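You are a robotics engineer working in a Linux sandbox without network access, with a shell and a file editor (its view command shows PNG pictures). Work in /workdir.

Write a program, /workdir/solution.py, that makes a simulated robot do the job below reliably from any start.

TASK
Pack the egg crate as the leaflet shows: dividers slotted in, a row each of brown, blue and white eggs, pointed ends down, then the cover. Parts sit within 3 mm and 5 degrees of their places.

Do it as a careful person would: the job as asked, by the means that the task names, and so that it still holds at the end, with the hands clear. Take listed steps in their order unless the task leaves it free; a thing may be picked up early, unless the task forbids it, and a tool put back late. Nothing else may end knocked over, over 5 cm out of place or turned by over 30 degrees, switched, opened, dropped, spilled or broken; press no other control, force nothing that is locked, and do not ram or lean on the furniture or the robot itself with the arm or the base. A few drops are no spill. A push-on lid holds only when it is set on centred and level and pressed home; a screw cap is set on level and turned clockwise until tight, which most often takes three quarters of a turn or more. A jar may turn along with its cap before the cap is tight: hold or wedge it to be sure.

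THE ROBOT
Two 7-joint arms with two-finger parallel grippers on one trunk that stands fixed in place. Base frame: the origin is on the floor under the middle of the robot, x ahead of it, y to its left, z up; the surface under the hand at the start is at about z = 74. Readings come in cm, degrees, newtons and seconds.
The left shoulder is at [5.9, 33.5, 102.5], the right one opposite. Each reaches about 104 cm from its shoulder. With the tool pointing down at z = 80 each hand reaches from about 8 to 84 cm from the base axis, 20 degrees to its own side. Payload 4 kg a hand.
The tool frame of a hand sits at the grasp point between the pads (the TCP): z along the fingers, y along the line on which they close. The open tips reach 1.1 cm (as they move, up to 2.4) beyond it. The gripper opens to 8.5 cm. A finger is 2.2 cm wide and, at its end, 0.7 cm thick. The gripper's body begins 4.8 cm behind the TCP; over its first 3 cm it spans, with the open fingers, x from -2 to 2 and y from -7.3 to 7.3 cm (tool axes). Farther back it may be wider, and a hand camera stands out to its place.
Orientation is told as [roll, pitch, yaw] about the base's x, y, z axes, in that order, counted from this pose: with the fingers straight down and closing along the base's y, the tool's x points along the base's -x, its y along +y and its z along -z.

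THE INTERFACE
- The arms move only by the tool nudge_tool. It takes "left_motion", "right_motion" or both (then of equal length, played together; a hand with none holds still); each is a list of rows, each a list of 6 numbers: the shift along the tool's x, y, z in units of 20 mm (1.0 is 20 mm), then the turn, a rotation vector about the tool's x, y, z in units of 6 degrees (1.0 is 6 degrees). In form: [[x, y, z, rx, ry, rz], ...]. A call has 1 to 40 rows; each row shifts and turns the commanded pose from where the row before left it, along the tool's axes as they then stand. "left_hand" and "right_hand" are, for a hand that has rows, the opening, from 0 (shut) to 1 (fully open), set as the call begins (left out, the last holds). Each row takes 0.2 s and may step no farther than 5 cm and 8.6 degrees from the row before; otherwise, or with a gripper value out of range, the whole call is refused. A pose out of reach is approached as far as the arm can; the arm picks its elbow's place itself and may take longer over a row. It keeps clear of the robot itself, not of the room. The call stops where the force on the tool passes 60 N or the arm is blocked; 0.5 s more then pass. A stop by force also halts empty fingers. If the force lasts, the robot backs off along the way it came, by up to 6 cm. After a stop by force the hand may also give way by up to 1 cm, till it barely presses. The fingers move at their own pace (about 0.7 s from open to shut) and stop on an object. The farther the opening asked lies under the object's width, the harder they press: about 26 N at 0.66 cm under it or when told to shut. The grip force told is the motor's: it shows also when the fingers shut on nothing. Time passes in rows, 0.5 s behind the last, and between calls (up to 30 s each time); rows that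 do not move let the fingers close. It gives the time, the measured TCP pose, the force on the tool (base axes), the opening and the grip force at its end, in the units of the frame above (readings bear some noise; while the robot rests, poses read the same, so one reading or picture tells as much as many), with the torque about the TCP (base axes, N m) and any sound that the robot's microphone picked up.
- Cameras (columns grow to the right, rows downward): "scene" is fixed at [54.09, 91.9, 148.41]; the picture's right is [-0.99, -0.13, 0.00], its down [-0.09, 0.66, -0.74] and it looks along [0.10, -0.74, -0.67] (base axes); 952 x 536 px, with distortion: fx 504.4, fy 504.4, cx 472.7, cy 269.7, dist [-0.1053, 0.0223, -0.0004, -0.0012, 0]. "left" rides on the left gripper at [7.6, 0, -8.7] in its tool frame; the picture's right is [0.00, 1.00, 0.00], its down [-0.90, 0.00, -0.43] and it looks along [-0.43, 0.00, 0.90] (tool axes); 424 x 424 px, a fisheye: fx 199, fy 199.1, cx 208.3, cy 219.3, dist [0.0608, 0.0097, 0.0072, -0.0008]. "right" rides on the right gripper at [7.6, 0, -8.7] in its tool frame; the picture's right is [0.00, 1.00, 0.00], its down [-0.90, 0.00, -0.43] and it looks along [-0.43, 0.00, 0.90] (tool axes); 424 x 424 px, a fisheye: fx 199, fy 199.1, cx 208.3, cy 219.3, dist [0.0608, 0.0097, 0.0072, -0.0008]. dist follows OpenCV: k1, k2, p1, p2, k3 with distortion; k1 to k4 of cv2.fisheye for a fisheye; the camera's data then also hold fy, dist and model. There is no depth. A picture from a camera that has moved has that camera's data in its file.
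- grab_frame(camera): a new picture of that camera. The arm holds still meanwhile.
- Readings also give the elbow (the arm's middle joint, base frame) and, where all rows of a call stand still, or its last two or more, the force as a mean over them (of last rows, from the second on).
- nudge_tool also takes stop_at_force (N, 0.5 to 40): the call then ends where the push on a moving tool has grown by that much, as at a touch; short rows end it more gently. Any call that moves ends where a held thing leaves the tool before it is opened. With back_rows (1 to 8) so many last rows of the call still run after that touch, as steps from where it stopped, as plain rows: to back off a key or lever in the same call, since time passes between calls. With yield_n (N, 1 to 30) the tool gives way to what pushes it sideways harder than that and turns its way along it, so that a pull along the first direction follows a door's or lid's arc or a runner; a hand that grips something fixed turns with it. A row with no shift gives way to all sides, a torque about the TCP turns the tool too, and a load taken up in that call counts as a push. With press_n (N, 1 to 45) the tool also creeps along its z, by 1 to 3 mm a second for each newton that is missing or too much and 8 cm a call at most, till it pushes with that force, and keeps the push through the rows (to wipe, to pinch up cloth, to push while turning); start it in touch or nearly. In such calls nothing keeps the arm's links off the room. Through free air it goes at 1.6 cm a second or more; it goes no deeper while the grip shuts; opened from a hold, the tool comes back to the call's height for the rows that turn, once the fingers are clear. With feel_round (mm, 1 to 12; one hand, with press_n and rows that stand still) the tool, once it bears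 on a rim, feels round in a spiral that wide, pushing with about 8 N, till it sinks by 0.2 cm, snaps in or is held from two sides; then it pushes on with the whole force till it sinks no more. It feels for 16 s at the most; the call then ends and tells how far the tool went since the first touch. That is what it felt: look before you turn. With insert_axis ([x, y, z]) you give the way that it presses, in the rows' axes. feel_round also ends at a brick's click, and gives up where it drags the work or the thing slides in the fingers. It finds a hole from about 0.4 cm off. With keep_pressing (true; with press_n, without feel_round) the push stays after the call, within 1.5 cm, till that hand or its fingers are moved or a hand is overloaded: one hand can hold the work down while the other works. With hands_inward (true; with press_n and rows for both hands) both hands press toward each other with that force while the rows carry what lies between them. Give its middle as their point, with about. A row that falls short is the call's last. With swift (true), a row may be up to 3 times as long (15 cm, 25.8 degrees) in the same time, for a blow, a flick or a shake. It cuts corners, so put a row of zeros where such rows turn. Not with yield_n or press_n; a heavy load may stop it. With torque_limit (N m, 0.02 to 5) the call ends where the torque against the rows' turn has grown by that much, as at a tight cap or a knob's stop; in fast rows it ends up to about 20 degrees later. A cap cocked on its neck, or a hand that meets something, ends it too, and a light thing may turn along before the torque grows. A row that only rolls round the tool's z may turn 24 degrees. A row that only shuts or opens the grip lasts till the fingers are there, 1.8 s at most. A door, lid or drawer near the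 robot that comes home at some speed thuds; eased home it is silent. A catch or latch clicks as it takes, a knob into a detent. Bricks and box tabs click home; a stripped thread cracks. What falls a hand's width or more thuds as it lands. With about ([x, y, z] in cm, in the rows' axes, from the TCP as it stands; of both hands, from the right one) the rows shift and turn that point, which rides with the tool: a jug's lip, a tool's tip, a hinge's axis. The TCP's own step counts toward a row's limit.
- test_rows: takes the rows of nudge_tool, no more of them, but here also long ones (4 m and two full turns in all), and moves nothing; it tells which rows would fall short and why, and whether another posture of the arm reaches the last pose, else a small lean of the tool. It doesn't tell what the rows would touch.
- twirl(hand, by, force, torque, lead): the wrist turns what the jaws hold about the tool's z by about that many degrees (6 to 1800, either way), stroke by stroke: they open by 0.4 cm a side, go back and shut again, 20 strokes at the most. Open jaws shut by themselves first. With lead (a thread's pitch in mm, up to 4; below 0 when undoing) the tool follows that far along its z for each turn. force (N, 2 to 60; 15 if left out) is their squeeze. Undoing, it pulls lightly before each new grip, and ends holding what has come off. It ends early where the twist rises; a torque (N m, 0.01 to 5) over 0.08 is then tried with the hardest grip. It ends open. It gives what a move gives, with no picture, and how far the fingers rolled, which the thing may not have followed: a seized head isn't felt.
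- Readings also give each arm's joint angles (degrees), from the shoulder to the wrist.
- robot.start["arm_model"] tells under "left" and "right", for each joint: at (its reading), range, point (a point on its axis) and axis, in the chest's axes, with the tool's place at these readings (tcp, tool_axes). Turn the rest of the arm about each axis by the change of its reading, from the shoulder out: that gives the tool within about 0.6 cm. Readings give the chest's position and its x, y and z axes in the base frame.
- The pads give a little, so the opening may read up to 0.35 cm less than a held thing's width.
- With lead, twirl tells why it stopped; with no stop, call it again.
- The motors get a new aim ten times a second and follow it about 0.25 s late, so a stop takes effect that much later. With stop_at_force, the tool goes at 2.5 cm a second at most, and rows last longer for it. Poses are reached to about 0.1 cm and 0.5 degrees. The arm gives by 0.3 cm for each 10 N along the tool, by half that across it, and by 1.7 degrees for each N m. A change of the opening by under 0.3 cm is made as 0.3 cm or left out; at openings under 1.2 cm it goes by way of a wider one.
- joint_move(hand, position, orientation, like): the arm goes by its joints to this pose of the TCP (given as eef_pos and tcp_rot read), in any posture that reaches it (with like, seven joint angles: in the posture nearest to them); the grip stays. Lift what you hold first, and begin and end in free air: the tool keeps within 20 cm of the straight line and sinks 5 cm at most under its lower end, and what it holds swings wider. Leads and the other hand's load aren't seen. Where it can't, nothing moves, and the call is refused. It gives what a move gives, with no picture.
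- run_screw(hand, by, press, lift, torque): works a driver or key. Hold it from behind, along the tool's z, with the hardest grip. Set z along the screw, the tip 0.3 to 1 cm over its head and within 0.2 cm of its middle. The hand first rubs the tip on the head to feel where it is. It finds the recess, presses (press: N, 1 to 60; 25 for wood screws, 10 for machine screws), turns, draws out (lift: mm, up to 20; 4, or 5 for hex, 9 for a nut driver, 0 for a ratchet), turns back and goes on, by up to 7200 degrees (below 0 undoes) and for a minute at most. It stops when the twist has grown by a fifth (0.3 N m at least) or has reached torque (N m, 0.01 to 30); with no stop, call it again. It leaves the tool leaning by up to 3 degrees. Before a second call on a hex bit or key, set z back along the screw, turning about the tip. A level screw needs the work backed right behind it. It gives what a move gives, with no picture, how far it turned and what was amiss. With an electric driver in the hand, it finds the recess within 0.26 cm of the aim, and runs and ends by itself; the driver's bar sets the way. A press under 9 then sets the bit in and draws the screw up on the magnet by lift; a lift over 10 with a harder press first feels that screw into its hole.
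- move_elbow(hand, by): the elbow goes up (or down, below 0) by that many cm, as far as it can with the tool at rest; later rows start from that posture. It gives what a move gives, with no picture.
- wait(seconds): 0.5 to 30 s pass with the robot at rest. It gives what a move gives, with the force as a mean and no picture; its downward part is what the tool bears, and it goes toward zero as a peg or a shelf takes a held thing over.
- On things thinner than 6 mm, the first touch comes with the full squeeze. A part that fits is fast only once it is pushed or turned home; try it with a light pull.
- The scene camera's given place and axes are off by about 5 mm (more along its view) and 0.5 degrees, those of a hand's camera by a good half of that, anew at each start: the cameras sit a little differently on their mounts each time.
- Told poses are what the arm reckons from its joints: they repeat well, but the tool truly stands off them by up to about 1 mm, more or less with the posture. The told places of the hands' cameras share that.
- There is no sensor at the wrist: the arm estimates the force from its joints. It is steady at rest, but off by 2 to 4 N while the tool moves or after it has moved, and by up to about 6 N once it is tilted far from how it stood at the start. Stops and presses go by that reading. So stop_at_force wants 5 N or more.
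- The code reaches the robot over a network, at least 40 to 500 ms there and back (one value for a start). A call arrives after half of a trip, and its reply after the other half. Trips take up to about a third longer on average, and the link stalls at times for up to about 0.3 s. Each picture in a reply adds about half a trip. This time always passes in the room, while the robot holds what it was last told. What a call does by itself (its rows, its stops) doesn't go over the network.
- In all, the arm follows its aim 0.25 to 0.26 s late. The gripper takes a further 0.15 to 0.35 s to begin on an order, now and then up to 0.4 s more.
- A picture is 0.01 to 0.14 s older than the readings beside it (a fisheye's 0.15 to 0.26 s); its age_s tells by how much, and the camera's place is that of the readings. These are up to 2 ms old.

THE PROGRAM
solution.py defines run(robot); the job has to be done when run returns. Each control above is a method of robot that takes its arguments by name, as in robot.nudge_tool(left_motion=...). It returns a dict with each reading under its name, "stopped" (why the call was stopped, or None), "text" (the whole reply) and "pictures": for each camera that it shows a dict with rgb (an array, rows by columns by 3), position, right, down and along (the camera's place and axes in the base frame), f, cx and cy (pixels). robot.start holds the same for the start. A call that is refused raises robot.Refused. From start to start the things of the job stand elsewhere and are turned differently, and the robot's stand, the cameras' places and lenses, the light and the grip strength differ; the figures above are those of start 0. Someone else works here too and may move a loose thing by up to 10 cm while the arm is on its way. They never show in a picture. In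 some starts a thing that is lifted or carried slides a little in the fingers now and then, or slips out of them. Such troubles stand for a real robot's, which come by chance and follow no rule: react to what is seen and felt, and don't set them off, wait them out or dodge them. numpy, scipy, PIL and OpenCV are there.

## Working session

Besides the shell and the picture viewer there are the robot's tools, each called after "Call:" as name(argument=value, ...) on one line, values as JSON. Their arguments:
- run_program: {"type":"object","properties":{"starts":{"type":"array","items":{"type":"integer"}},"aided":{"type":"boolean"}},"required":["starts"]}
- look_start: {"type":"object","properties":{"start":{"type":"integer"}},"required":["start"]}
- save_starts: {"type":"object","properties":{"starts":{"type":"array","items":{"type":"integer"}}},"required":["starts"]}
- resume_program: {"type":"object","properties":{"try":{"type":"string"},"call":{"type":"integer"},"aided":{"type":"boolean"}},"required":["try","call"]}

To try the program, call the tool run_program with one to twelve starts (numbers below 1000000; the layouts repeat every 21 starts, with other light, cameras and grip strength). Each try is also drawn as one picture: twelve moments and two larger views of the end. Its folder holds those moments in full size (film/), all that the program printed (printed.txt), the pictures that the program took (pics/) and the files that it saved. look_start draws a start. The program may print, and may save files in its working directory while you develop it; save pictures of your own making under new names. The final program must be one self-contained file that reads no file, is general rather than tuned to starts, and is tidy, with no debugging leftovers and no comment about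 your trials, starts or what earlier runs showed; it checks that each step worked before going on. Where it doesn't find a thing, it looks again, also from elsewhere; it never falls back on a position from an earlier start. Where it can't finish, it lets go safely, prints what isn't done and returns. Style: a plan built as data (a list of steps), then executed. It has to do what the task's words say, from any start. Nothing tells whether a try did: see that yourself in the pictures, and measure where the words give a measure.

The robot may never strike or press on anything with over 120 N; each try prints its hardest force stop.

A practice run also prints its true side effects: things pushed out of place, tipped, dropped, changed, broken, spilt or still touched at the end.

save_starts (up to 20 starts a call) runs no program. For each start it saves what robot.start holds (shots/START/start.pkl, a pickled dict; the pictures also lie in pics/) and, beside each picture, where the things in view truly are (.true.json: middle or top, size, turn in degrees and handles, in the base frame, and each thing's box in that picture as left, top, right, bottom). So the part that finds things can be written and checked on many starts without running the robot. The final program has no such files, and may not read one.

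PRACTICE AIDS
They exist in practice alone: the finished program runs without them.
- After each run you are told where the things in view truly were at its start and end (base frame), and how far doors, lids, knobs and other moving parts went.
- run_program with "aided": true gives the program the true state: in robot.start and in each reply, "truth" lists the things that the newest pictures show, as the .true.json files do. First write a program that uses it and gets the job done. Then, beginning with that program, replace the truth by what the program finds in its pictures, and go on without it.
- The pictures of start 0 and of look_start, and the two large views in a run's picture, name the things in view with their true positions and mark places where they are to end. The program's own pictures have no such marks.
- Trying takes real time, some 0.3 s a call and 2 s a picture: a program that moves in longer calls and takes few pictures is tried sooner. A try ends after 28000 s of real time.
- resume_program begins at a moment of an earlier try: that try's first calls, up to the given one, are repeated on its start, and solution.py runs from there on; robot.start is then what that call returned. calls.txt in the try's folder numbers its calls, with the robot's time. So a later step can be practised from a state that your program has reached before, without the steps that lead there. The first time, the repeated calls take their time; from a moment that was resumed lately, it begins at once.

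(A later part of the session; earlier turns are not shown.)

```bash
cd /workdir; cat dev/p3_job.py | head -520
```

```text
# --------------------------------------------------------------------- plan

Step = namedtuple("Step", "name kind seat")
DIVIDER_SEAT_Z = FLOOR_Z + DIVIDER_HEIGHT / 2

# Seats are given in the crate's frame: x runs to the robot's right and y away from it.
PLAN = [
    Step("far long divider", "long", flat_pose([0, PITCH / 2, DIVIDER_SEAT_Z], 0)),
    Step("near long divider", "long", flat_pose([0, -PITCH / 2, DIVIDER_SEAT_Z], 0)),
    Step("middle short divider", "short", flat_pose([0, 0, DIVIDER_SEAT_Z], 90)),
    Step("right short divider", "short", flat_pose([PITCH, 0, DIVIDER_SEAT_Z], 90)),
    Step("left short divider", "short", flat_pose([-PITCH, 0, DIVIDER_SEAT_Z], 90)),
    *(Step("%s egg %d" % (colour, column + 1), colour,
           Pose([(column - 1.5) * PITCH, row * PITCH, EGG_SEAT_Z]))
      for colour, row, columns in (("brown", 1, (1, 0, 2, 3)),
                                   ("blue", 0, (2, 3, 1, 0)),
                                   ("white", -1, (1, 0, 2, 3))) for column in columns),
    Step("cover", "cover", Pose([0, 0, LEDGE_Z])),
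]
LAYERS = {"long": 0, "short": 1, **dict.fromkeys(EGG_COLOURS, 2), "cover": 3}

# How each kind of part is handled.
#   width: between the pads            wide, loose: extra opening to take it and to let it go
#   squeeze: jaws' aim under its width tilts: leans of the hand, the best first
#   turns: those that leave it alike   play: axes in which it may sit askew in the hand, and how far
#   back: how far before its seat its far end is looked at
#   way_in: its poses on the way into the seat, as (ahead, up, pitch); a divider dips its far end
#           into the slot first, which leaves the other end more room
Handling = namedtuple("Handling", "width wide loose squeeze tilts turns play back way_in")
DIVIDER_PLAY = ((0, 1, 2, 4, 5), (0.5, 0.1, 0.1, 1.0, 0.5))
HANDLING = {
    "long": Handling(0.4, 1.6, 1.1, 2.0, (15, 25, 5, 35), (0, 180), DIVIDER_PLAY, 8.5,
                     ((-0.15, 2.7, 2.5), (-0.15, 1.65, 2.5), (0.08, 1.65, 2.5), (0.08, 1.1, 0))),
    "short": Handling(0.4, 1.6, 1.1, 2.0, (16, 24, 32, 40), (0, 180), DIVIDER_PLAY, 6.5,
                      ((-0.15, 2.7, 3), (-0.15, 1.65, 3), (0.04, 1.65, 3), (0.0, 1.1, 0))),
    "cover": Handling(1.7, 1.9, 1.5, 2.0, (10, 20, 0, 30, -10), (0,),
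                      (range(6), (0.5, 0.1, 0.5, 1, 4, 1)), 0, ((0, 3.0, 0),)),
    **dict.fromkeys(EGG_COLOURS, Handling(4.3, 1.2, 0.55, 0.48, (35, 40, 28, 45), range(0, 360, 15),
                                          ((0, 1, 2), 0.5), 0, ((0, 1.6, 0),))),
}
LIFT = 7.0
NARROW = 0.55
DETOUR = 12.0
ROUNDS_PER_STEP = 20

HOME = {"left": Pose([48, 42, 98], leaning(0, 25)), "right": Pose([48, -32, 98], leaning(0, 25))}
HOME_POSTURE = [-50, 10, -50, 120, 15, 30, 0]
OVERVIEW = {"left": Pose([49, 30, 98], leaning(0, 25)), "right": Pose([49, -14, 98], leaning(0, 25))}

# Where each hand starts to search for what.
SEARCHES = {"left": (("crate", (68, 16)), ("cover", (68, 44)), ("long rack", (54, 32))),
            "right": (("tray", (68, -16)), ("short rack", (54, -6)))}

# Poses of the hand, from the middle of the crate, in which its camera is calibrated.
CALIBRATION = {
    "left": (((-4, 0, 11), 75, 12), ((-3, 0, 11), 40, 28), ((-3, 0, 18), 0, 25), ((-3, 0, 9), 0, 38),
             ((-1, 0, 12), -50, 25), ((-3, 2, 12), -95, 15)),
    "right": (((-6, -5, 11), 0, 32), ((-5, -3, 18), 35, 35), ((-8, -8, 11), 35, 15),
              ((-3, -2, 10), 35, 42), ((-5, -4, 11), 75, 32)),
}

# Where shut fingers reach in behind the near wall to draw a thing nearer, and the slack they have.
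HOOKS = {"crate": ((2.8, -6.2, 2.3), 0.6), "cover": ((0, -5.5, 3.6), 0.7)}
WITHIN_REACH_X = 72.0
PULL = 2.5


# -------------------------------------------------------------------- grips

Grip = namedtuple("Grip", "cost pose width")


def grip_pose(kind, tilt, width=None, shallow=False):
    """Where the pads hold a part, in its frame, with the hand leaning along its x."""
    axes, tip = leaning(0, tilt), tip_reach(width or HANDLING[kind].width)
    if kind in EGG_COLOURS:
        return Pose(-axes @ [-0.45, 0, tip - (0.35 if shallow else 0.65)], axes)
    lowest = 5.5 if kind == "cover" else 0 if shallow else 0.1 - DIVIDER_HEIGHT / 2
    return Pose((lowest + 1.1 * abs(np.sin(np.radians(tilt)))) * UP - tip * axes[:, 2], axes)


@functools.lru_cache
def usual_grips(kind):
    how = HANDLING[kind]
    return [Grip(0.7 * rank, grip_pose(kind, tilt), how.width) for rank, tilt in enumerate(how.tilts)]


def odd_grips(kind):
    """Grips for a part that lies astray: an egg from any side, a divider also by its edges."""
    width, rolls = HANDLING[kind].width, [turn([angle, 0, 0]) for angle in (90, -90)]
    if kind == "cover":
        return []
    if kind in EGG_COLOURS:
        length, middle = EGG_BLUNT + EGG_POINTED, (EGG_BLUNT - EGG_POINTED) / 2 * UP
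        grips = [Grip(3 + abs(wrap(tilt - 35)) / 10, grip_pose(kind, tilt), width)
                 for tilt in range(-170, 181, 10)]
        grips += [Grip(5, grip_pose(kind, tilt, shallow=True), width) for tilt in (10, 20, 30)]
        return grips + [Grip(20, Pose(middle, roll) @ grip_pose(kind, 0, length), length) for roll in rolls]
    end, grips = int(SHAPES[kind].high.max()) - 1, []
    for x, tilt in itertools.product(range(-end, end + 1), (0, 15, 30)):
        cost, along = 3 + abs(x) / 4 + tilt / 15, Pose([x, 0, 0])
        grips += [Grip(cost + 2 * shallow, along @ grip_pose(kind, tilt, shallow=shallow), width)
                  for shallow in (False, True)]
        if abs(x) >= 3 and min(abs(notch - x + tilt / 50) for notch in NOTCHES[kind][0]) > 1.3:
            grips += [Grip(cost, Pose(along.p, roll) @ grip_pose(kind, tilt, DIVIDER_HEIGHT, True),
                           DIVIDER_HEIGHT) for roll in rolls]
    return grips


def by_edges(kind, width):
    return kind in DIVIDERS and width == DIVIDER_HEIGHT


def place(holder, seat):
    """The pose of a seat in a holder; with no holder, the seat is a pose on the table."""
    return holder.pose @ seat if holder else seat


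def holder_with_parts(kind, pose):
    holder = Thing(kind, pose)
    if kind == "tray":
        seats = [("white", [x, y, EGG_SEAT_Z]) for x, y in grid(TRAY_PITCH)]
    else:
        count = sum(kind == step.kind + " rack" for step in PLAN)
        seats = [(kind.split()[0], [0, y, RACK_SEAT_Z]) for y in rack_seats(count)]
    return [holder] + [Thing(part, pose @ Pose(seat), holder) for part, seat in seats]


# -------------------------------------------------------------------- sight

class Table:
    """What is known about the things on the table, and the ways of finding it out."""

    def __init__(self, robot):
        self.arms = {side: Arm(robot, side) for side in ("left", "right")}
        self.active = None
        self.things = []
        self.holders = {}

    @property
    def crate(self):
        return self.holders["crate"]

    def others(self, thing):
        return [t for t in self.things if t is not thing]

    def group(self, thing):
        """A thing that stands on the table, with all that it carries."""
        base = thing.on or thing
        return [base] + [t for t in self.things if t.on is base]

    def take_turn(self, arm):
        """Send the other arm home before this one works."""
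        if self.active not in (None, arm):
            self.active.withdraw()
        self.active = arm
        return arm

    def nearer_arm(self, point):
        return self.take_turn(min(self.arms.values(), key=lambda a: np.linalg.norm(point - a.shoulder)))

    def agreement(self, group, view):
        """Fit a group to a picture and tell how well it agrees, from 0 to 1."""
        result = fit(group, [view], self.things)
        bare = view.bare_share(group, self.things)
        note("   agree", group[0].kind, group[0].pose, "%.2f/%d bare %.2f" % (result.share, result.expected, bare))  # DEBUG
        return (result.share - 2 * bare) * (result.expected >= 40)

    def track(self, thing, view, radius=12):
        """Bring a thing's group up to date by a picture, searching round if it has been moved."""
        group = self.group(thing)
        level = Pose((view.camera.table_z - group[0].pose.p[2]) * UP)
        before = [level @ t.pose for t in group]

        def trial(motion):
            for t, pose in zip(group, before):
                t.pose = motion @ pose
            return self.agreement(group, view), [t.pose for t in group]

        trials = [trial(Pose())]
        if trials[0][0] < 0.55 and radius:
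            for t, pose in zip(group, before):
                t.pose = pose
            places = search(group, view, radius, np.arange(-48, 49, 4), count=4)
            trials += [trial(motion) for _, motion in places]
        score, poses = max(trials, key=lambda t: t[0])
        for t, pose in zip(group, poses if score >= 0.4 else before):
            t.pose = pose
        return score >= 0.4

    def relocate(self, arm, thing):
        """Look for a thing from higher up and from several sides."""
        for shift in ((0, 0, 0), (-8, 0, 0), (0, 10, 0), (0, -10, 0)):
            arm.steer(arm.vantage(self.group(thing)[0].pose.p + shift))
            if self.track(thing, arm.look(), radius=18):
                return
        raise Mishap("the %s is not to be seen" % self.group(thing)[0].kind)

    def sort_eggs(self, group, view):
        """Give each egg of the tray its colour and tell whether they make up the three rows."""
        colours = [view.egg_colour(egg, group) for egg in group[1:]]
        for egg, colour in zip(group[1:], colours):
            egg.kind, egg.shape = colour or "white", SHAPES[colour or "white"]
        return all(colours.count(colour) == 4 for colour in EGG_COLOURS)

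    def discover(self, arm, view, kind, around):
        """Find a holder with its parts for the first time."""
        for attempt in range(5):
            group = holder_with_parts(kind, flat_pose([*around, TABLE_Z], -90))
            before, trials = [t.pose for t in group], []
            for _, motion in search(group, view, 22, np.arange(-60, 61, 4), any_egg=True, count=5):
                for t, pose in zip(group, before):
                    t.pose = motion @ pose
                if kind == "tray":
                    self.sort_eggs(group, view)
                trials.append((self.agreement(group, view), [t.pose for t in group]))
            score, poses = max(trials, key=lambda t: t[0])
            for t, pose in zip(group, poses):
                t.pose = pose
            if score >= 0.35 and (kind != "tray" or self.sort_eggs(group, view)):
                self.things += group
                self.holders[kind] = group[0]
                return
            shift = turn(120 * attempt * UP) @ [-8, 0, 0]
            arm.steer(arm.vantage(np.array([*around, TABLE_Z]) + shift))
            view = arm.look()
        raise Mishap("the %s is not to be found" % kind)

    def tune_camera(self, arm):
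        """Calibrate a hand camera on the crate; once more if the crate did not stay put meanwhile."""
        crate = self.crate
        for _ in range(4):
            views = []
            for offset, azimuth, tilt in CALIBRATION[arm.side]:
                pose = Pose(crate.pose.p + offset, leaning(azimuth, tilt))
                while arm.spare_reach(pose) < 1.5:
                    pose = pose.shifted(unit(arm.shoulder - pose.p) * (1, 1, 0))
                arm.steer(pose)
                views.append(arm.look())
                if not self.track(crate, views[-1]):
                    self.relocate(arm, crate)
            calibrate(arm.camera, views, crate)
            twins = [Thing("crate", crate.pose) for _ in views]
            fits = [fit([twin], [view], []) for twin, view in zip(twins, views)]
            note("calibrated", arm.side, arm.camera.error, crate.pose, np.array([f.share for f in fits]), np.array([distance(t.pose, crate.pose) for t in twins]))  # DEBUG
            if all(f.good(0.55) and distance(t.pose, crate.pose) < 0.12 for f, t in zip(fits, twins)):
                return
            arm.camera.forget_errors()
        raise Mishap("the %s camera could not be calibrated" % arm.side)

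    def survey(self):
        """Turn both hands to face the table, find everything and calibrate the cameras."""
        for arm in self.arms.values():
            arm.face_table()
        for side, searches in SEARCHES.items():
            arm = self.take_turn(self.arms[side])
            arm.steer(OVERVIEW[side])
            view = arm.look()
            for kind, around in searches:
                self.discover(arm, view, kind, around)
        for side in ("right", "left"):
            self.tune_camera(self.take_turn(self.arms[side]))

    def look_round(self, point, height):
        """Pictures of a place from above and from three sides."""
        arm, views = self.nearer_arm(point), []
        arm.rise_to(TABLE_Z + height)
        for shift in ((0, 0, 0), (-3, 13, 0), (-13, 0, 0), (-3, -13, 0)):
            arm.steer(arm.vantage(point + shift, height), opening=FULL_OPENING)
            views.append(arm.look())
        return views

    def find(self, part):
        """Find out where and how a lost part lies, looking ever farther round its last place."""
        last, self.things = part.pose, self.others(part)
        try:
            for radius, shift in ((14, (0, 0, 0)), (28, (0, 0, 0)), (28, (-12, -20, 0)), (28, (-12, 20, 0))):
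                part.pose = last.shifted(shift)
                for _ in range(3):
                    centre = part.pose
                    views = self.look_round(centre.p, 20 if part.kind == "cover" else 15)
                    for holder in self.holders.values():
                        if holder is not part and not holder.astray and distance(holder.pose, centre) < 22:
                            self.track(holder, views[0], radius=0)
                    if not recognise(part, views, self.things, radius):
                        break
                    if np.linalg.norm((part.pose.p - centre.p)[:2]) < 6:
                        part.lost = False
                        return
            part.pose = last
            raise Mishap("it is not to be found")
        finally:
            self.things.append(part)

    def measure(self, part, view):
        """Refine the pose of a part that is about to be taken, and tell whether it is as expected."""
        before = part.pose
        if part.astray:
            result = fit([part], [view], self.things, (0, 1, 2), (4, 3, 2), 0.3)
            part.pose.p[2] = before.p[2]
            good = result.good(0.45) and distance(before, part.pose) < 0.45
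        elif part.kind in EGG_COLOURS:
            result = fit([part], [view], self.things, (3, 4), (5, 3, 2), 10.0, EGG_PIVOT)
            good = result.good(0.6) and part.pose.tilt < 5 and view.egg_colour(part, self.things) == part.kind
            note("   tilt %.1f" % part.pose.tilt)  # DEBUG
            part.pose = Pose(part.pose.p, before.R)
        else:
            good = True
            if part.kind in DIVIDERS:
                overhang = view.overhang(part, TABLE)
                note("   overhang in rack %.2f" % overhang)  # DEBUG
                if overhang < np.inf:
                    ends = view.far_end(part, [[0, 0, 0], [overhang, 0, 0]])
                    part.pose = part.pose.shifted(ends[1] - ends[0])
                good = overhang < np.inf and view.on_edge(part)
            result = fit([part], [view], self.things, reaches=(3, 2, 2), spread=(0.2, 0.1, 0.5))
        note("   measure", part.kind, part.pose, "%.2f/%d" % (result.share, result.expected), good)  # DEBUG
        return good

    def measure_held(self, arm, view):
        """See how the part really sits between the pads, and tell whether it can be placed so."""
        part = arm.held
        expected, trials = part.pose, []
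        free, spread = HANDLING[part.kind].play
        if part.kind in DIVIDERS:
            overhang = view.overhang(part, PALE)
            note("   overhang %.2f" % overhang)  # DEBUG
            if abs(overhang) > 0.25:
                return False
        for slide in (0,) if part.kind in DIVIDERS else (0, 0.7, 1.4):
            part.pose = expected.shifted(-slide * UP)
            result = fit([part], [view], self.things, free, (5, 3, 2, 2), spread)
            trials.append((result.share * (result.expected >= 15) - 0.02 * slide, part.pose))
        score, part.pose = max(trials, key=lambda t: t[0])
        note("   in hand", (expected.inverse() @ part.pose).p, turn_of(expected.R.T @ part.pose.R), np.array([t[0] for t in trials]))  # DEBUG
        if part.kind in EGG_COLOURS and abs(part.pose.p[2] - expected.p[2]) < 0.4:
            part.pose.p[2] = expected.p[2]
        if score >= 0.4:
            arm.held_pose = view.tool.inverse() @ part.pose
        return score >= 0.4

    def sits_well(self, part, seat, views):
        """Whether pictures show a part in its seat of the crate. An egg that only leans is not lost."""
        seat = self.crate.pose @ seat
        if part.kind in EGG_COLOURS:
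            part.pose = seat
            result = fit([part], views, self.things, (3, 4), (5, 3, 2), 10.0, EGG_PIVOT)
            note("   sits", part.kind, "t%.1f" % part.pose.tilt, "%.2f/%d %.2f" % (result.share, result.expected, result.closeness))  # DEBUG
            part.lost = not (result.good(0.6) and part.pose.tilt < 20
                             and views[0].egg_colour(part, self.things) == part.kind)
            return not part.lost and part.pose.tilt < 3.4
        if part.kind == "cover":
            part.pose = seat
            result = fit([part], views, self.things, range(6), (6, 4, 3, 2), 1.0)
            part.lost = not (result.good(0.5) and distance(seat, part.pose) < 0.3 and part.pose.tilt < 2)
            note("   sits cover", seat.inverse() @ part.pose, "%.2f/%d" % (result.share, result.expected))  # DEBUG
        else:
            tops = part.pose(part.shape.core * (1, 0, 0) + DIVIDER_HEIGHT / 2 * UP)
            share = max(view.likeness(tops[None], DARK).mean() for view in views)
            note("   sits", part.kind, "%.2f" % share)  # DEBUG
            part.lost = share < 0.35
        return not part.lost


# ---------------------------------------------------------------------- job

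class Job(Table):
    """The skills that carry out the plan."""

    def __init__(self, robot):
        super().__init__(robot)
        self.seated = {}
        self.reseated = Counter()
        self.in_doubt = False

    # Choosing

    def strain(self, arm, part, pads, opening):
        """The cost of having the hand at a pose; infinite where it cannot be."""
        lean, roll = np.degrees(np.arcsin(np.clip(pads.R[2, :2], -1, 1)))
        spare = min(arm.spare_reach(pads), arm.spare_reach(pads.shifted(LIFT * UP)))
        if abs(pads.yaw) > 125 or pads.R[2, 2] > 0 or not -16 < lean < 61 or abs(roll) > 46 or spare < 0.3:
            return np.inf
        gap = least_gap(pads(hand_points(opening)), self.others(part))
        return np.inf if gap < -0.05 else (
            abs(pads.yaw - heading(pads.p - arm.shoulder)) / 100 + abs(roll) / 15 + max(2 - spare, 0)
            + 8 * max(0.4 - gap, 0) + 3 * arm.failures_at(pads))

    def stance(self, arm, part, target, grip, azimuth):
        """The best way to have a held part at a target, coming from an azimuth: cost and pose."""
        how, options = HANDLING[part.kind], []
        for angle in how.turns:
            pose = Pose(target.p, turn(angle * UP) @ target.R)
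            pads = pose @ grip.pose
            cost = self.strain(arm, part, pads, grip.width + how.loose)
            options.append((cost + abs(pads.yaw - azimuth) / 400, pose))
        return min(options, key=lambda option: option[0])

    def choose_part(self, step):
        """A part that lies astray, or else the one that stands like the seat, from left to right."""
        parts = [t for t in self.things if t.kind == step.kind and t not in self.seated.values()]
        strays = [t for t in parts if t.astray]
        if strays:
            return min(strays, key=lambda t: distance(t.pose, self.crate.pose @ step.seat))
        parts.sort(key=lambda t: -t.pose.p[1])
        empty = sorted(s.seat.p[0] for s in PLAN if s.kind == step.kind and s.name not in self.seated)
        return parts[empty.index(step.seat.p[0])]

    def onward(self, arm, part, target, grip, azimuth):
        """The cost of going on with a part in a grip, and whether that leads straight to the target."""
        egg = part.kind in EGG_COLOURS
        fits = egg or not part.astray or (part.kind in DIVIDERS and grip in usual_grips(part.kind))
        cost = self.stance(arm, part, target, grip, azimuth)[0] if fits else np.inf
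        if cost < DETOUR or not part.astray:
            return cost, True
        if egg or by_edges(part.kind, grip.width):
            return DETOUR + 3 * (part.kind == "long" and arm.side == "left"), False
        return DETOUR + self.stance(arm, part, place(*part.home), grip, azimuth)[0] / 3, False

    def choose_grip(self, part, target):
        """The best arm, turn of the part, grip and opening, and whether they serve at the target too."""
        how, best = HANDLING[part.kind], (np.inf,)
        grips = usual_grips(part.kind) + (odd_grips(part.kind) if part.astray else [])
        for grip, arm in itertools.product(sorted(grips, key=lambda g: g.cost), self.arms.values()):
            base, ways = grip.cost + 0.3 * (arm is not self.active), []
            if base >= best[0]:
                continue
            for angle, extra in itertools.product(how.turns, (how.wide, NARROW)[:1 + part.astray]):
                pads = part.pose @ flat_pose([0, 0, 0], angle) @ grip.pose
                cost = self.strain(arm, part, pads, grip.width + extra) + 2.5 * (extra == NARROW)
                ways.append((base + cost, pads.yaw, angle, grip.width + extra))
            cost, azimuth, angle, opening = min(ways)
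            if cost < best[0]:
                rest, direct = self.onward(arm, part, target, grip, azimuth)
                if cost + rest < best[0]:
                    best = (cost + rest, arm, angle, grip, opening, direct)
        if best[0] < np.inf: note("   option %.2f" % best[0], best[1].side, "turn", best[2], "grip %.1f" % best[3].cost, best[3].pose, best[4:], part.pose @ flat_pose([0, 0, 0], best[2]) @ best[3].pose)  # DEBUG
        return best[1:]

    def choose_rest(self, arm):
        """Where to set the held part aside: its rack, its place on the table or a hole of the tray.

        An egg is stood as nearly upright as the grip allows, so that the next grip can do better.
        """
        part, grip = arm.held, arm.grip
        rests = [(0, *part.home)]
        if part.kind in EGG_COLOURS:
            tray, rests = self.holders["tray"], []
            upright = np.degrees(np.arctan2(grip.pose.R[2, 0], -grip.pose.R[2, 2]))
            for tilt, (x, y) in itertools.product(
                    set(np.clip(wrap(upright - 30) + 30 + np.arange(-45, 46, 15), 0, 60)), grid(TRAY_PITCH)):
                lean = Pose([x, y, EGG_SEAT_Z + EGG_PIVOT[2]], leaning(0, tilt) @ grip.pose.R.T)
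                seat = lean @ Pose(-np.array(EGG_PIVOT) * max(np.cos(np.radians(lean.tilt)), 0.3))
                if all(distance(tray.pose @ seat, t.pose) > 4.6 for t in self.others(part) if t is not tray):
                    rests.append((lean.tilt / 6 + (tray.pose @ seat).p[0] / 6, tray, seat))
        best = (np.inf,)
        for base, holder, seat in sorted(rests, key=lambda rest: rest[0]):
            if base < best[0]:
                cost = base + self.stance(arm, part, place(holder, seat), grip, arm.aim.yaw)[0]
                best = min(best, (cost, holder, seat), key=lambda option: option[0])
        if best[0] == np.inf:
            raise Mishap("there is no place to set it aside")
        note("   rest %.1f" % best[0], best[2])  # DEBUG
        return best[1:]

    # Handling

    def lose(self, part):
        part.on, part.astray, part.lost = None, True, True

    def check_hold(self, arm):
        """Notice by the jaws that the part has left the hand."""
        note("   hold", arm.opening, arm.squeeze, arm.force)  # DEBUG
        if not (max(arm.width - 0.45, 0.12) < arm.opening < arm.width + 0.4 and arm.squeeze > 1.5):
            self.lose(arm.held)
            arm.held, self.in_doubt = None, True
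            raise Mishap("it is not in the hand")

    def pick(self, arm, part, grip, opening):
        """Look at a part from above, take it and lift it."""
        expected, hover = part.pose, (part.pose @ grip.pose).shifted(LIFT * UP)
        arm.rise_to(hover.p[2])
        arm.steer(hover, opening=opening)
        view = arm.look()
        if not part.astray and not self.track(part, view):
            self.relocate(arm, part)
            raise Mishap("it was not where it had been")
        if distance(expected, part.pose) > 1.2:
            raise Mishap("it has been moved")
        if not self.measure(part, view):
            self.lose(part)
            raise Mishap("it is not as expected")
        if part.kind == "cover" and not part.astray:
            part.home = (None, part.pose)
        goal = part.pose @ grip.pose
        sink = 0.55 * by_edges(part.kind, grip.width)
        arm.steer(goal.shifted(2.6 * UP), exact=True)
        if arm.move(goal.shifted(-sink * UP), step=0.5, stop_at_force=8) and arm.pose.p[2] > goal.p[2] + 0.3:
            arm.failures.append(goal)
            arm.move(goal.shifted(LIFT * UP))
            self.lose(part)
            raise Mishap("the fingers met something")
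        arm.grasp(part, grip, HANDLING[part.kind].squeeze)
        try:
            self.check_hold(arm)
        except Mishap:
            arm.set_opening(opening)
            raise
        arm.move(goal.shifted(1.5 * UP), step=0.6) or arm.move(goal.shifted(LIFT * UP), step=2.0)
        self.check_hold(arm)

    def line_up(self, arm, holder, seat, careful):
        """Carry the held part over a seat and look; gives the part's pose in that seat."""
        part = arm.held
        how = HANDLING[part.kind]

        def look_from(pose, at_part):
            arm.move(pose @ arm.held_pose.inverse(), step=3.0)
```

```bash
cd /workdir; sed -n 520,800p dev/p3_job.py
```

```text
            arm.move(pose @ arm.held_pose.inverse(), step=3.0)
            self.check_hold(arm)
            view = arm.look()
            if at_part and not self.measure_held(arm, view) and careful:
                raise Mishap("it has shifted in the fingers")
            return view

        for _ in range(5):
            cost, target = self.stance(arm, part, place(holder, seat), arm.grip, arm.aim.yaw)
            if cost == np.inf:
                raise Mishap("its seat is out of reach")
            hover = target.shifted(LIFT * UP)
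            if careful and how.back:
                look_from(hover.stepped([-how.back, 0, 0, 0, 0, 0]), True)
            view = look_from(hover, not how.back)
            if holder:
                within = holder.pose.inverse() @ target
                if not self.track(holder, view):
                    self.relocate(arm, holder)
                    continue
                target = holder.pose @ within
            if distance(target.shifted(LIFT * UP), part.pose) < 1.0:
                return target
        arm.failures.append(arm.aim)
        raise Mishap("it could not be lined up with its seat")

    def let_go(self, arm, holder, pose):
        part = arm.held
        arm.set_opening(arm.width + HANDLING[part.kind].loose)
        part.on, part.pose, part.astray, arm.held = holder, pose, False, None
        arm.move(arm.aim.shifted(LIFT * UP), step=1.5)

    def put(self, arm, seat):
        """Lower the held part into a seat of the crate."""
        how = HANDLING[arm.held.kind]
        for _ in range(3):
            target = self.line_up(arm, self.crate, seat, careful=True)
            grip = arm.grip.pose
            goal = target @ grip
            way = [target.stepped([ahead, 0, up, 0, pitch, 0]) @ grip for ahead, up, pitch in how.way_in]
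            if not arm.move(goal.shifted(LIFT * UP), way[0], step=0.5, stop_at_force=10):
                arm.steer(way[0], exact=True)
                note("   entry", way[0].p - arm.pose.p, turn_of(way[0].R @ arm.pose.R.T))  # DEBUG
                arm.move(*way[1:], goal.shifted(-0.1 * UP), step=0.3, stop_at_force=8)
            note("   down", arm.pose.p - goal.p, arm.force)  # DEBUG
            self.check_hold(arm)
            if arm.pose.p[2] - goal.p[2] < 0.3:
                return self.let_go(arm, self.crate, target)
            arm.move(goal.shifted(LIFT * UP), step=1.5)
        self.in_doubt = True
        raise Mishap("it does not go into its seat")

    def second_grip(self, giver, taker, pose):
        """The best grip by the faces on a divider that the other hand holds out by its edges."""
        part, options = giver.held, []
        how = HANDLING[part.kind]
        in_the_way = hand_shape(giver.width + how.wide)
        for grip, angle in itertools.product(odd_grips(part.kind), how.turns):
            grip = grip._replace(pose=flat_pose([0, 0, 0], angle) @ grip.pose)
            gap = in_the_way.distance((giver.held_pose @ grip.pose)(hand_points(how.width + how.wide))).min()
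            if gap > 1 and not by_edges(part.kind, grip.width):
                cost = (grip.cost + 3 * max(3 - gap, 0) + self.strain(taker, part, pose @ grip.pose, how.width)
                        + self.stance(taker, part, place(*part.home), grip, 0)[0])
                options.append((cost, grip))
        cost, grip = min(options, key=lambda option: option[0], default=(np.inf, None))
        note("   hand over %.1f" % cost, giver.grip.pose, grip and grip.pose, pose)  # DEBUG
        if cost == np.inf:
            raise Mishap("the other hand cannot take it")
        return grip

    def hand_over(self, giver):
        """Hold out a divider upright by its edges, so that the other hand can take it by its faces."""
        part, how = giver.held, HANDLING[giver.held.kind]
        taker = next(arm for arm in self.arms.values() if arm is not giver)
        inward = 1 if giver.side == "right" else -1
        half_way = Pose([63, 3 * inward, 95], leaning(35 * inward, 30))
        offer = Pose(half_way.p, leaning(35 * inward, 90) @ turn(-90 * np.sign(giver.held_pose.R[1, 2]) * UP))
        grip = self.second_grip(giver, taker, offer @ giver.held_pose)
        giver.rise_to(half_way.p[2])
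        giver.steer(half_way, offer, exact=True, step=3.0)
        self.check_hold(giver)
        goal = part.pose @ grip.pose
        try:
            taker.rise_to(goal.p[2] + LIFT)
            taker.steer(goal.shifted(LIFT * UP), goal.shifted(2.6 * UP), exact=True, opening=how.width + 2.4)
            if taker.move(goal, step=0.5, stop_at_force=8) or not taker.is_at(goal, 0.3, 2):
                taker.failures.append(goal)
                raise Mishap("the other hand does not get to it")
            taker.set_opening(0)
            note("   taker", taker.opening, taker.force, giver.force)  # DEBUG
            if not 0.2 < taker.opening < 0.6:
                raise Mishap("the other hand missed it")
        except Mishap:
            taker.set_opening(how.width + 2.4)
            taker.rise_to(goal.p[2] + LIFT)
            taker.withdraw()
            raise
        taker.grasp(part, grip, how.squeeze)
        giver.held = None
        giver.set_opening(giver.width + how.wide)
        giver.move(giver.aim.stepped([0, 0, -5, 0, 0, 0]), step=1.5)
        taker.rise_to(goal.p[2] + 10)
        giver.move(giver.aim.shifted([4, -9 * inward, 0]))
        return self.take_turn(taker)

    def set_aside(self, arm):
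        """Put the held part down, however it sits in the fingers, to be taken anew."""
        self.check_hold(arm)
        part = arm.held
        if by_edges(part.kind, arm.width):
            arm = self.hand_over(arm)
        holder, seat = self.choose_rest(arm)
        arm.rise_to(TABLE_Z + 2 * LIFT)
        target = self.line_up(arm, holder, seat, careful=False)
        goal = target @ arm.grip.pose
        if not arm.move(goal.shifted(LIFT * UP), goal.shifted(2.8 * UP), step=0.5, stop_at_force=10):
            arm.steer(goal.shifted(2.8 * UP), exact=True)
            arm.move(goal.shifted(-0.2 * UP), step=0.3, stop_at_force=8)
        note("   back down", arm.pose.p - goal.p, arm.force)  # DEBUG
        self.check_hold(arm)
        self.let_go(arm, holder, target)
        if part.kind in EGG_COLOURS:
            self.lose(part)

    def lay_down(self, arm):
        """Lower the held part where it was taken, till it bears on something, and let it go."""
        part, spot = arm.held, arm.taken_at
        arm.rise_to(spot.p[2] + LIFT)
        arm.move(spot.shifted(LIFT * UP))
        arm.move(Pose([*spot.p[:2], TABLE_Z], spot.R), step=0.5, stop_at_force=6)
        self.let_go(arm, None, part.pose)
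        self.lose(part)

    def draw_nearer(self, thing):
        """Hook the shut fingers behind the near wall of the crate or the cover and draw it in."""
        tip, slack = HOOKS[thing.kind]
        arm = self.nearer_arm(thing.pose.p)
        self.relocate(arm, thing)
        away, axes = thing.pose.R[:, 1], leaning(thing.pose.yaw + 90, 20)
        hook = Pose(thing.pose(tip) - tip_reach(0) * axes[:, 2], axes)
        arm.steer(hook.shifted(LIFT * UP), opening=0)
        if not arm.move(hook, step=0.5, stop_at_force=8):
            arm.move(hook.shifted(-away * (PULL + slack)), step=0.4, stop_at_force=25)
            arm.move(arm.aim.shifted(0.5 * away), step=0.4)
        arm.move(arm.aim.shifted(LIFT * UP), step=1.5)
        self.relocate(arm, thing)

    # Carrying out the plan

    def inspect(self):
        """Look over the top layer in the crate; what does not sit well has to be done again."""
        note("INSPECT")  # DEBUG
        steps = [step for step in PLAN if step.name in self.seated]
        steps = [step for step in steps if LAYERS[step.kind] == LAYERS[steps[-1].kind]]
        covered = "cover" in self.seated
        views = self.look_round(self.crate.pose.p, 17 if covered else 12)
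        if not self.track(self.crate, views[0]):
            self.relocate(self.active, self.crate)
            raise Mishap("the crate has been moved")
        fit([self.crate] if covered else self.group(self.crate), views, self.things, reaches=(3, 2))
        for step in steps:
            part = self.seated[step.name]
            if not self.sits_well(part, step.seat, views):
                self.reseated[step.name] += 1
                if part.lost or self.reseated[step.name] <= 3:
                    print("%s: it does not sit well" % step.name)
                    part.on, part.astray = None, True
                    del self.seated[step.name]
        self.in_doubt = False

    def clear_up(self):
        """Deal with one thing that a mishap has left open, and tell whether there was one."""
        busy = [arm for arm in self.arms.values() if arm.held]
        lost = [thing for thing in self.things if thing.lost]
        if busy:
            self.set_aside(busy[0])
        elif lost:
            self.find(lost[0])
        elif self.in_doubt and not any(thing.astray for thing in self.things):
            self.inspect()
        else:
            return False
        return True

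    def bring_within_reach(self, part):
        for thing in (self.crate, part):
            if thing.kind in HOOKS and not thing.astray and thing.pose.p[0] > WITHIN_REACH_X:
                return self.draw_nearer(thing)
        self.relocate(self.active, self.crate)
        part.lost = part.astray
        raise Mishap("it is out of reach")

    def perform(self, step):
        """Take a part for a step and seat it; in a grip that is unfit for that, it is only taken."""
        part = self.choose_part(step)
        choice = self.choose_grip(part, self.crate.pose @ step.seat)
        if not choice:
            return self.bring_within_reach(part)
        arm, angle, grip, opening, direct = choice
        was_astray, part.pose = part.astray, part.pose @ flat_pose([0, 0, 0], angle)
        self.pick(self.take_turn(arm), part, grip, opening)
        if direct:
            self.put(arm, step.seat)
            self.seated[step.name] = part
            view = arm.look()
            well = self.track(self.crate, view) and self.sits_well(part, step.seat, [view])
            part.lost = False
            self.in_doubt |= was_astray or not well or len(self.seated) >= len(PLAN) - 1

    def carry_out(self):
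        """Work through the plan until all of it is done or one step has failed too often."""
        rounds = Counter()
        while self.in_doubt or len(self.seated) < len(PLAN):
            step = next((step for step in PLAN if step.name not in self.seated), PLAN[-1])
            rounds[step.name] += 1
            if rounds[step.name] > ROUNDS_PER_STEP:
                raise Mishap("gave up on the " + step.name)
            note("STEP", step.name)  # DEBUG
            try:
                if not self.clear_up():
                    self.perform(step)
            except Mishap as mishap:
                print("%s: %s" % (step.name, mishap))
                self.active.rise_to(TABLE_Z + LIFT)

    def leave(self):
        """Put down whatever is still held and take the hands clear."""
        for arm in self.arms.values():
            for action in (self.set_aside, self.lay_down):
                with contextlib.suppress(Mishap):
                    if arm.held:
                        action(arm)
        for arm in self.arms.values():
            with contextlib.suppress(Mishap):
                arm.withdraw()


def run(robot):
    job = Job(robot)
    try:
        job.survey()
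        job.carry_out()
    except (Mishap, robot.Refused) as trouble:
        print("Stopped:", trouble)
    finally:
        job.leave()
        left = [step.name for step in PLAN if step.name not in job.seated]
        print("Not done: " + ", ".join(left) if left else "The crate is packed.")
```

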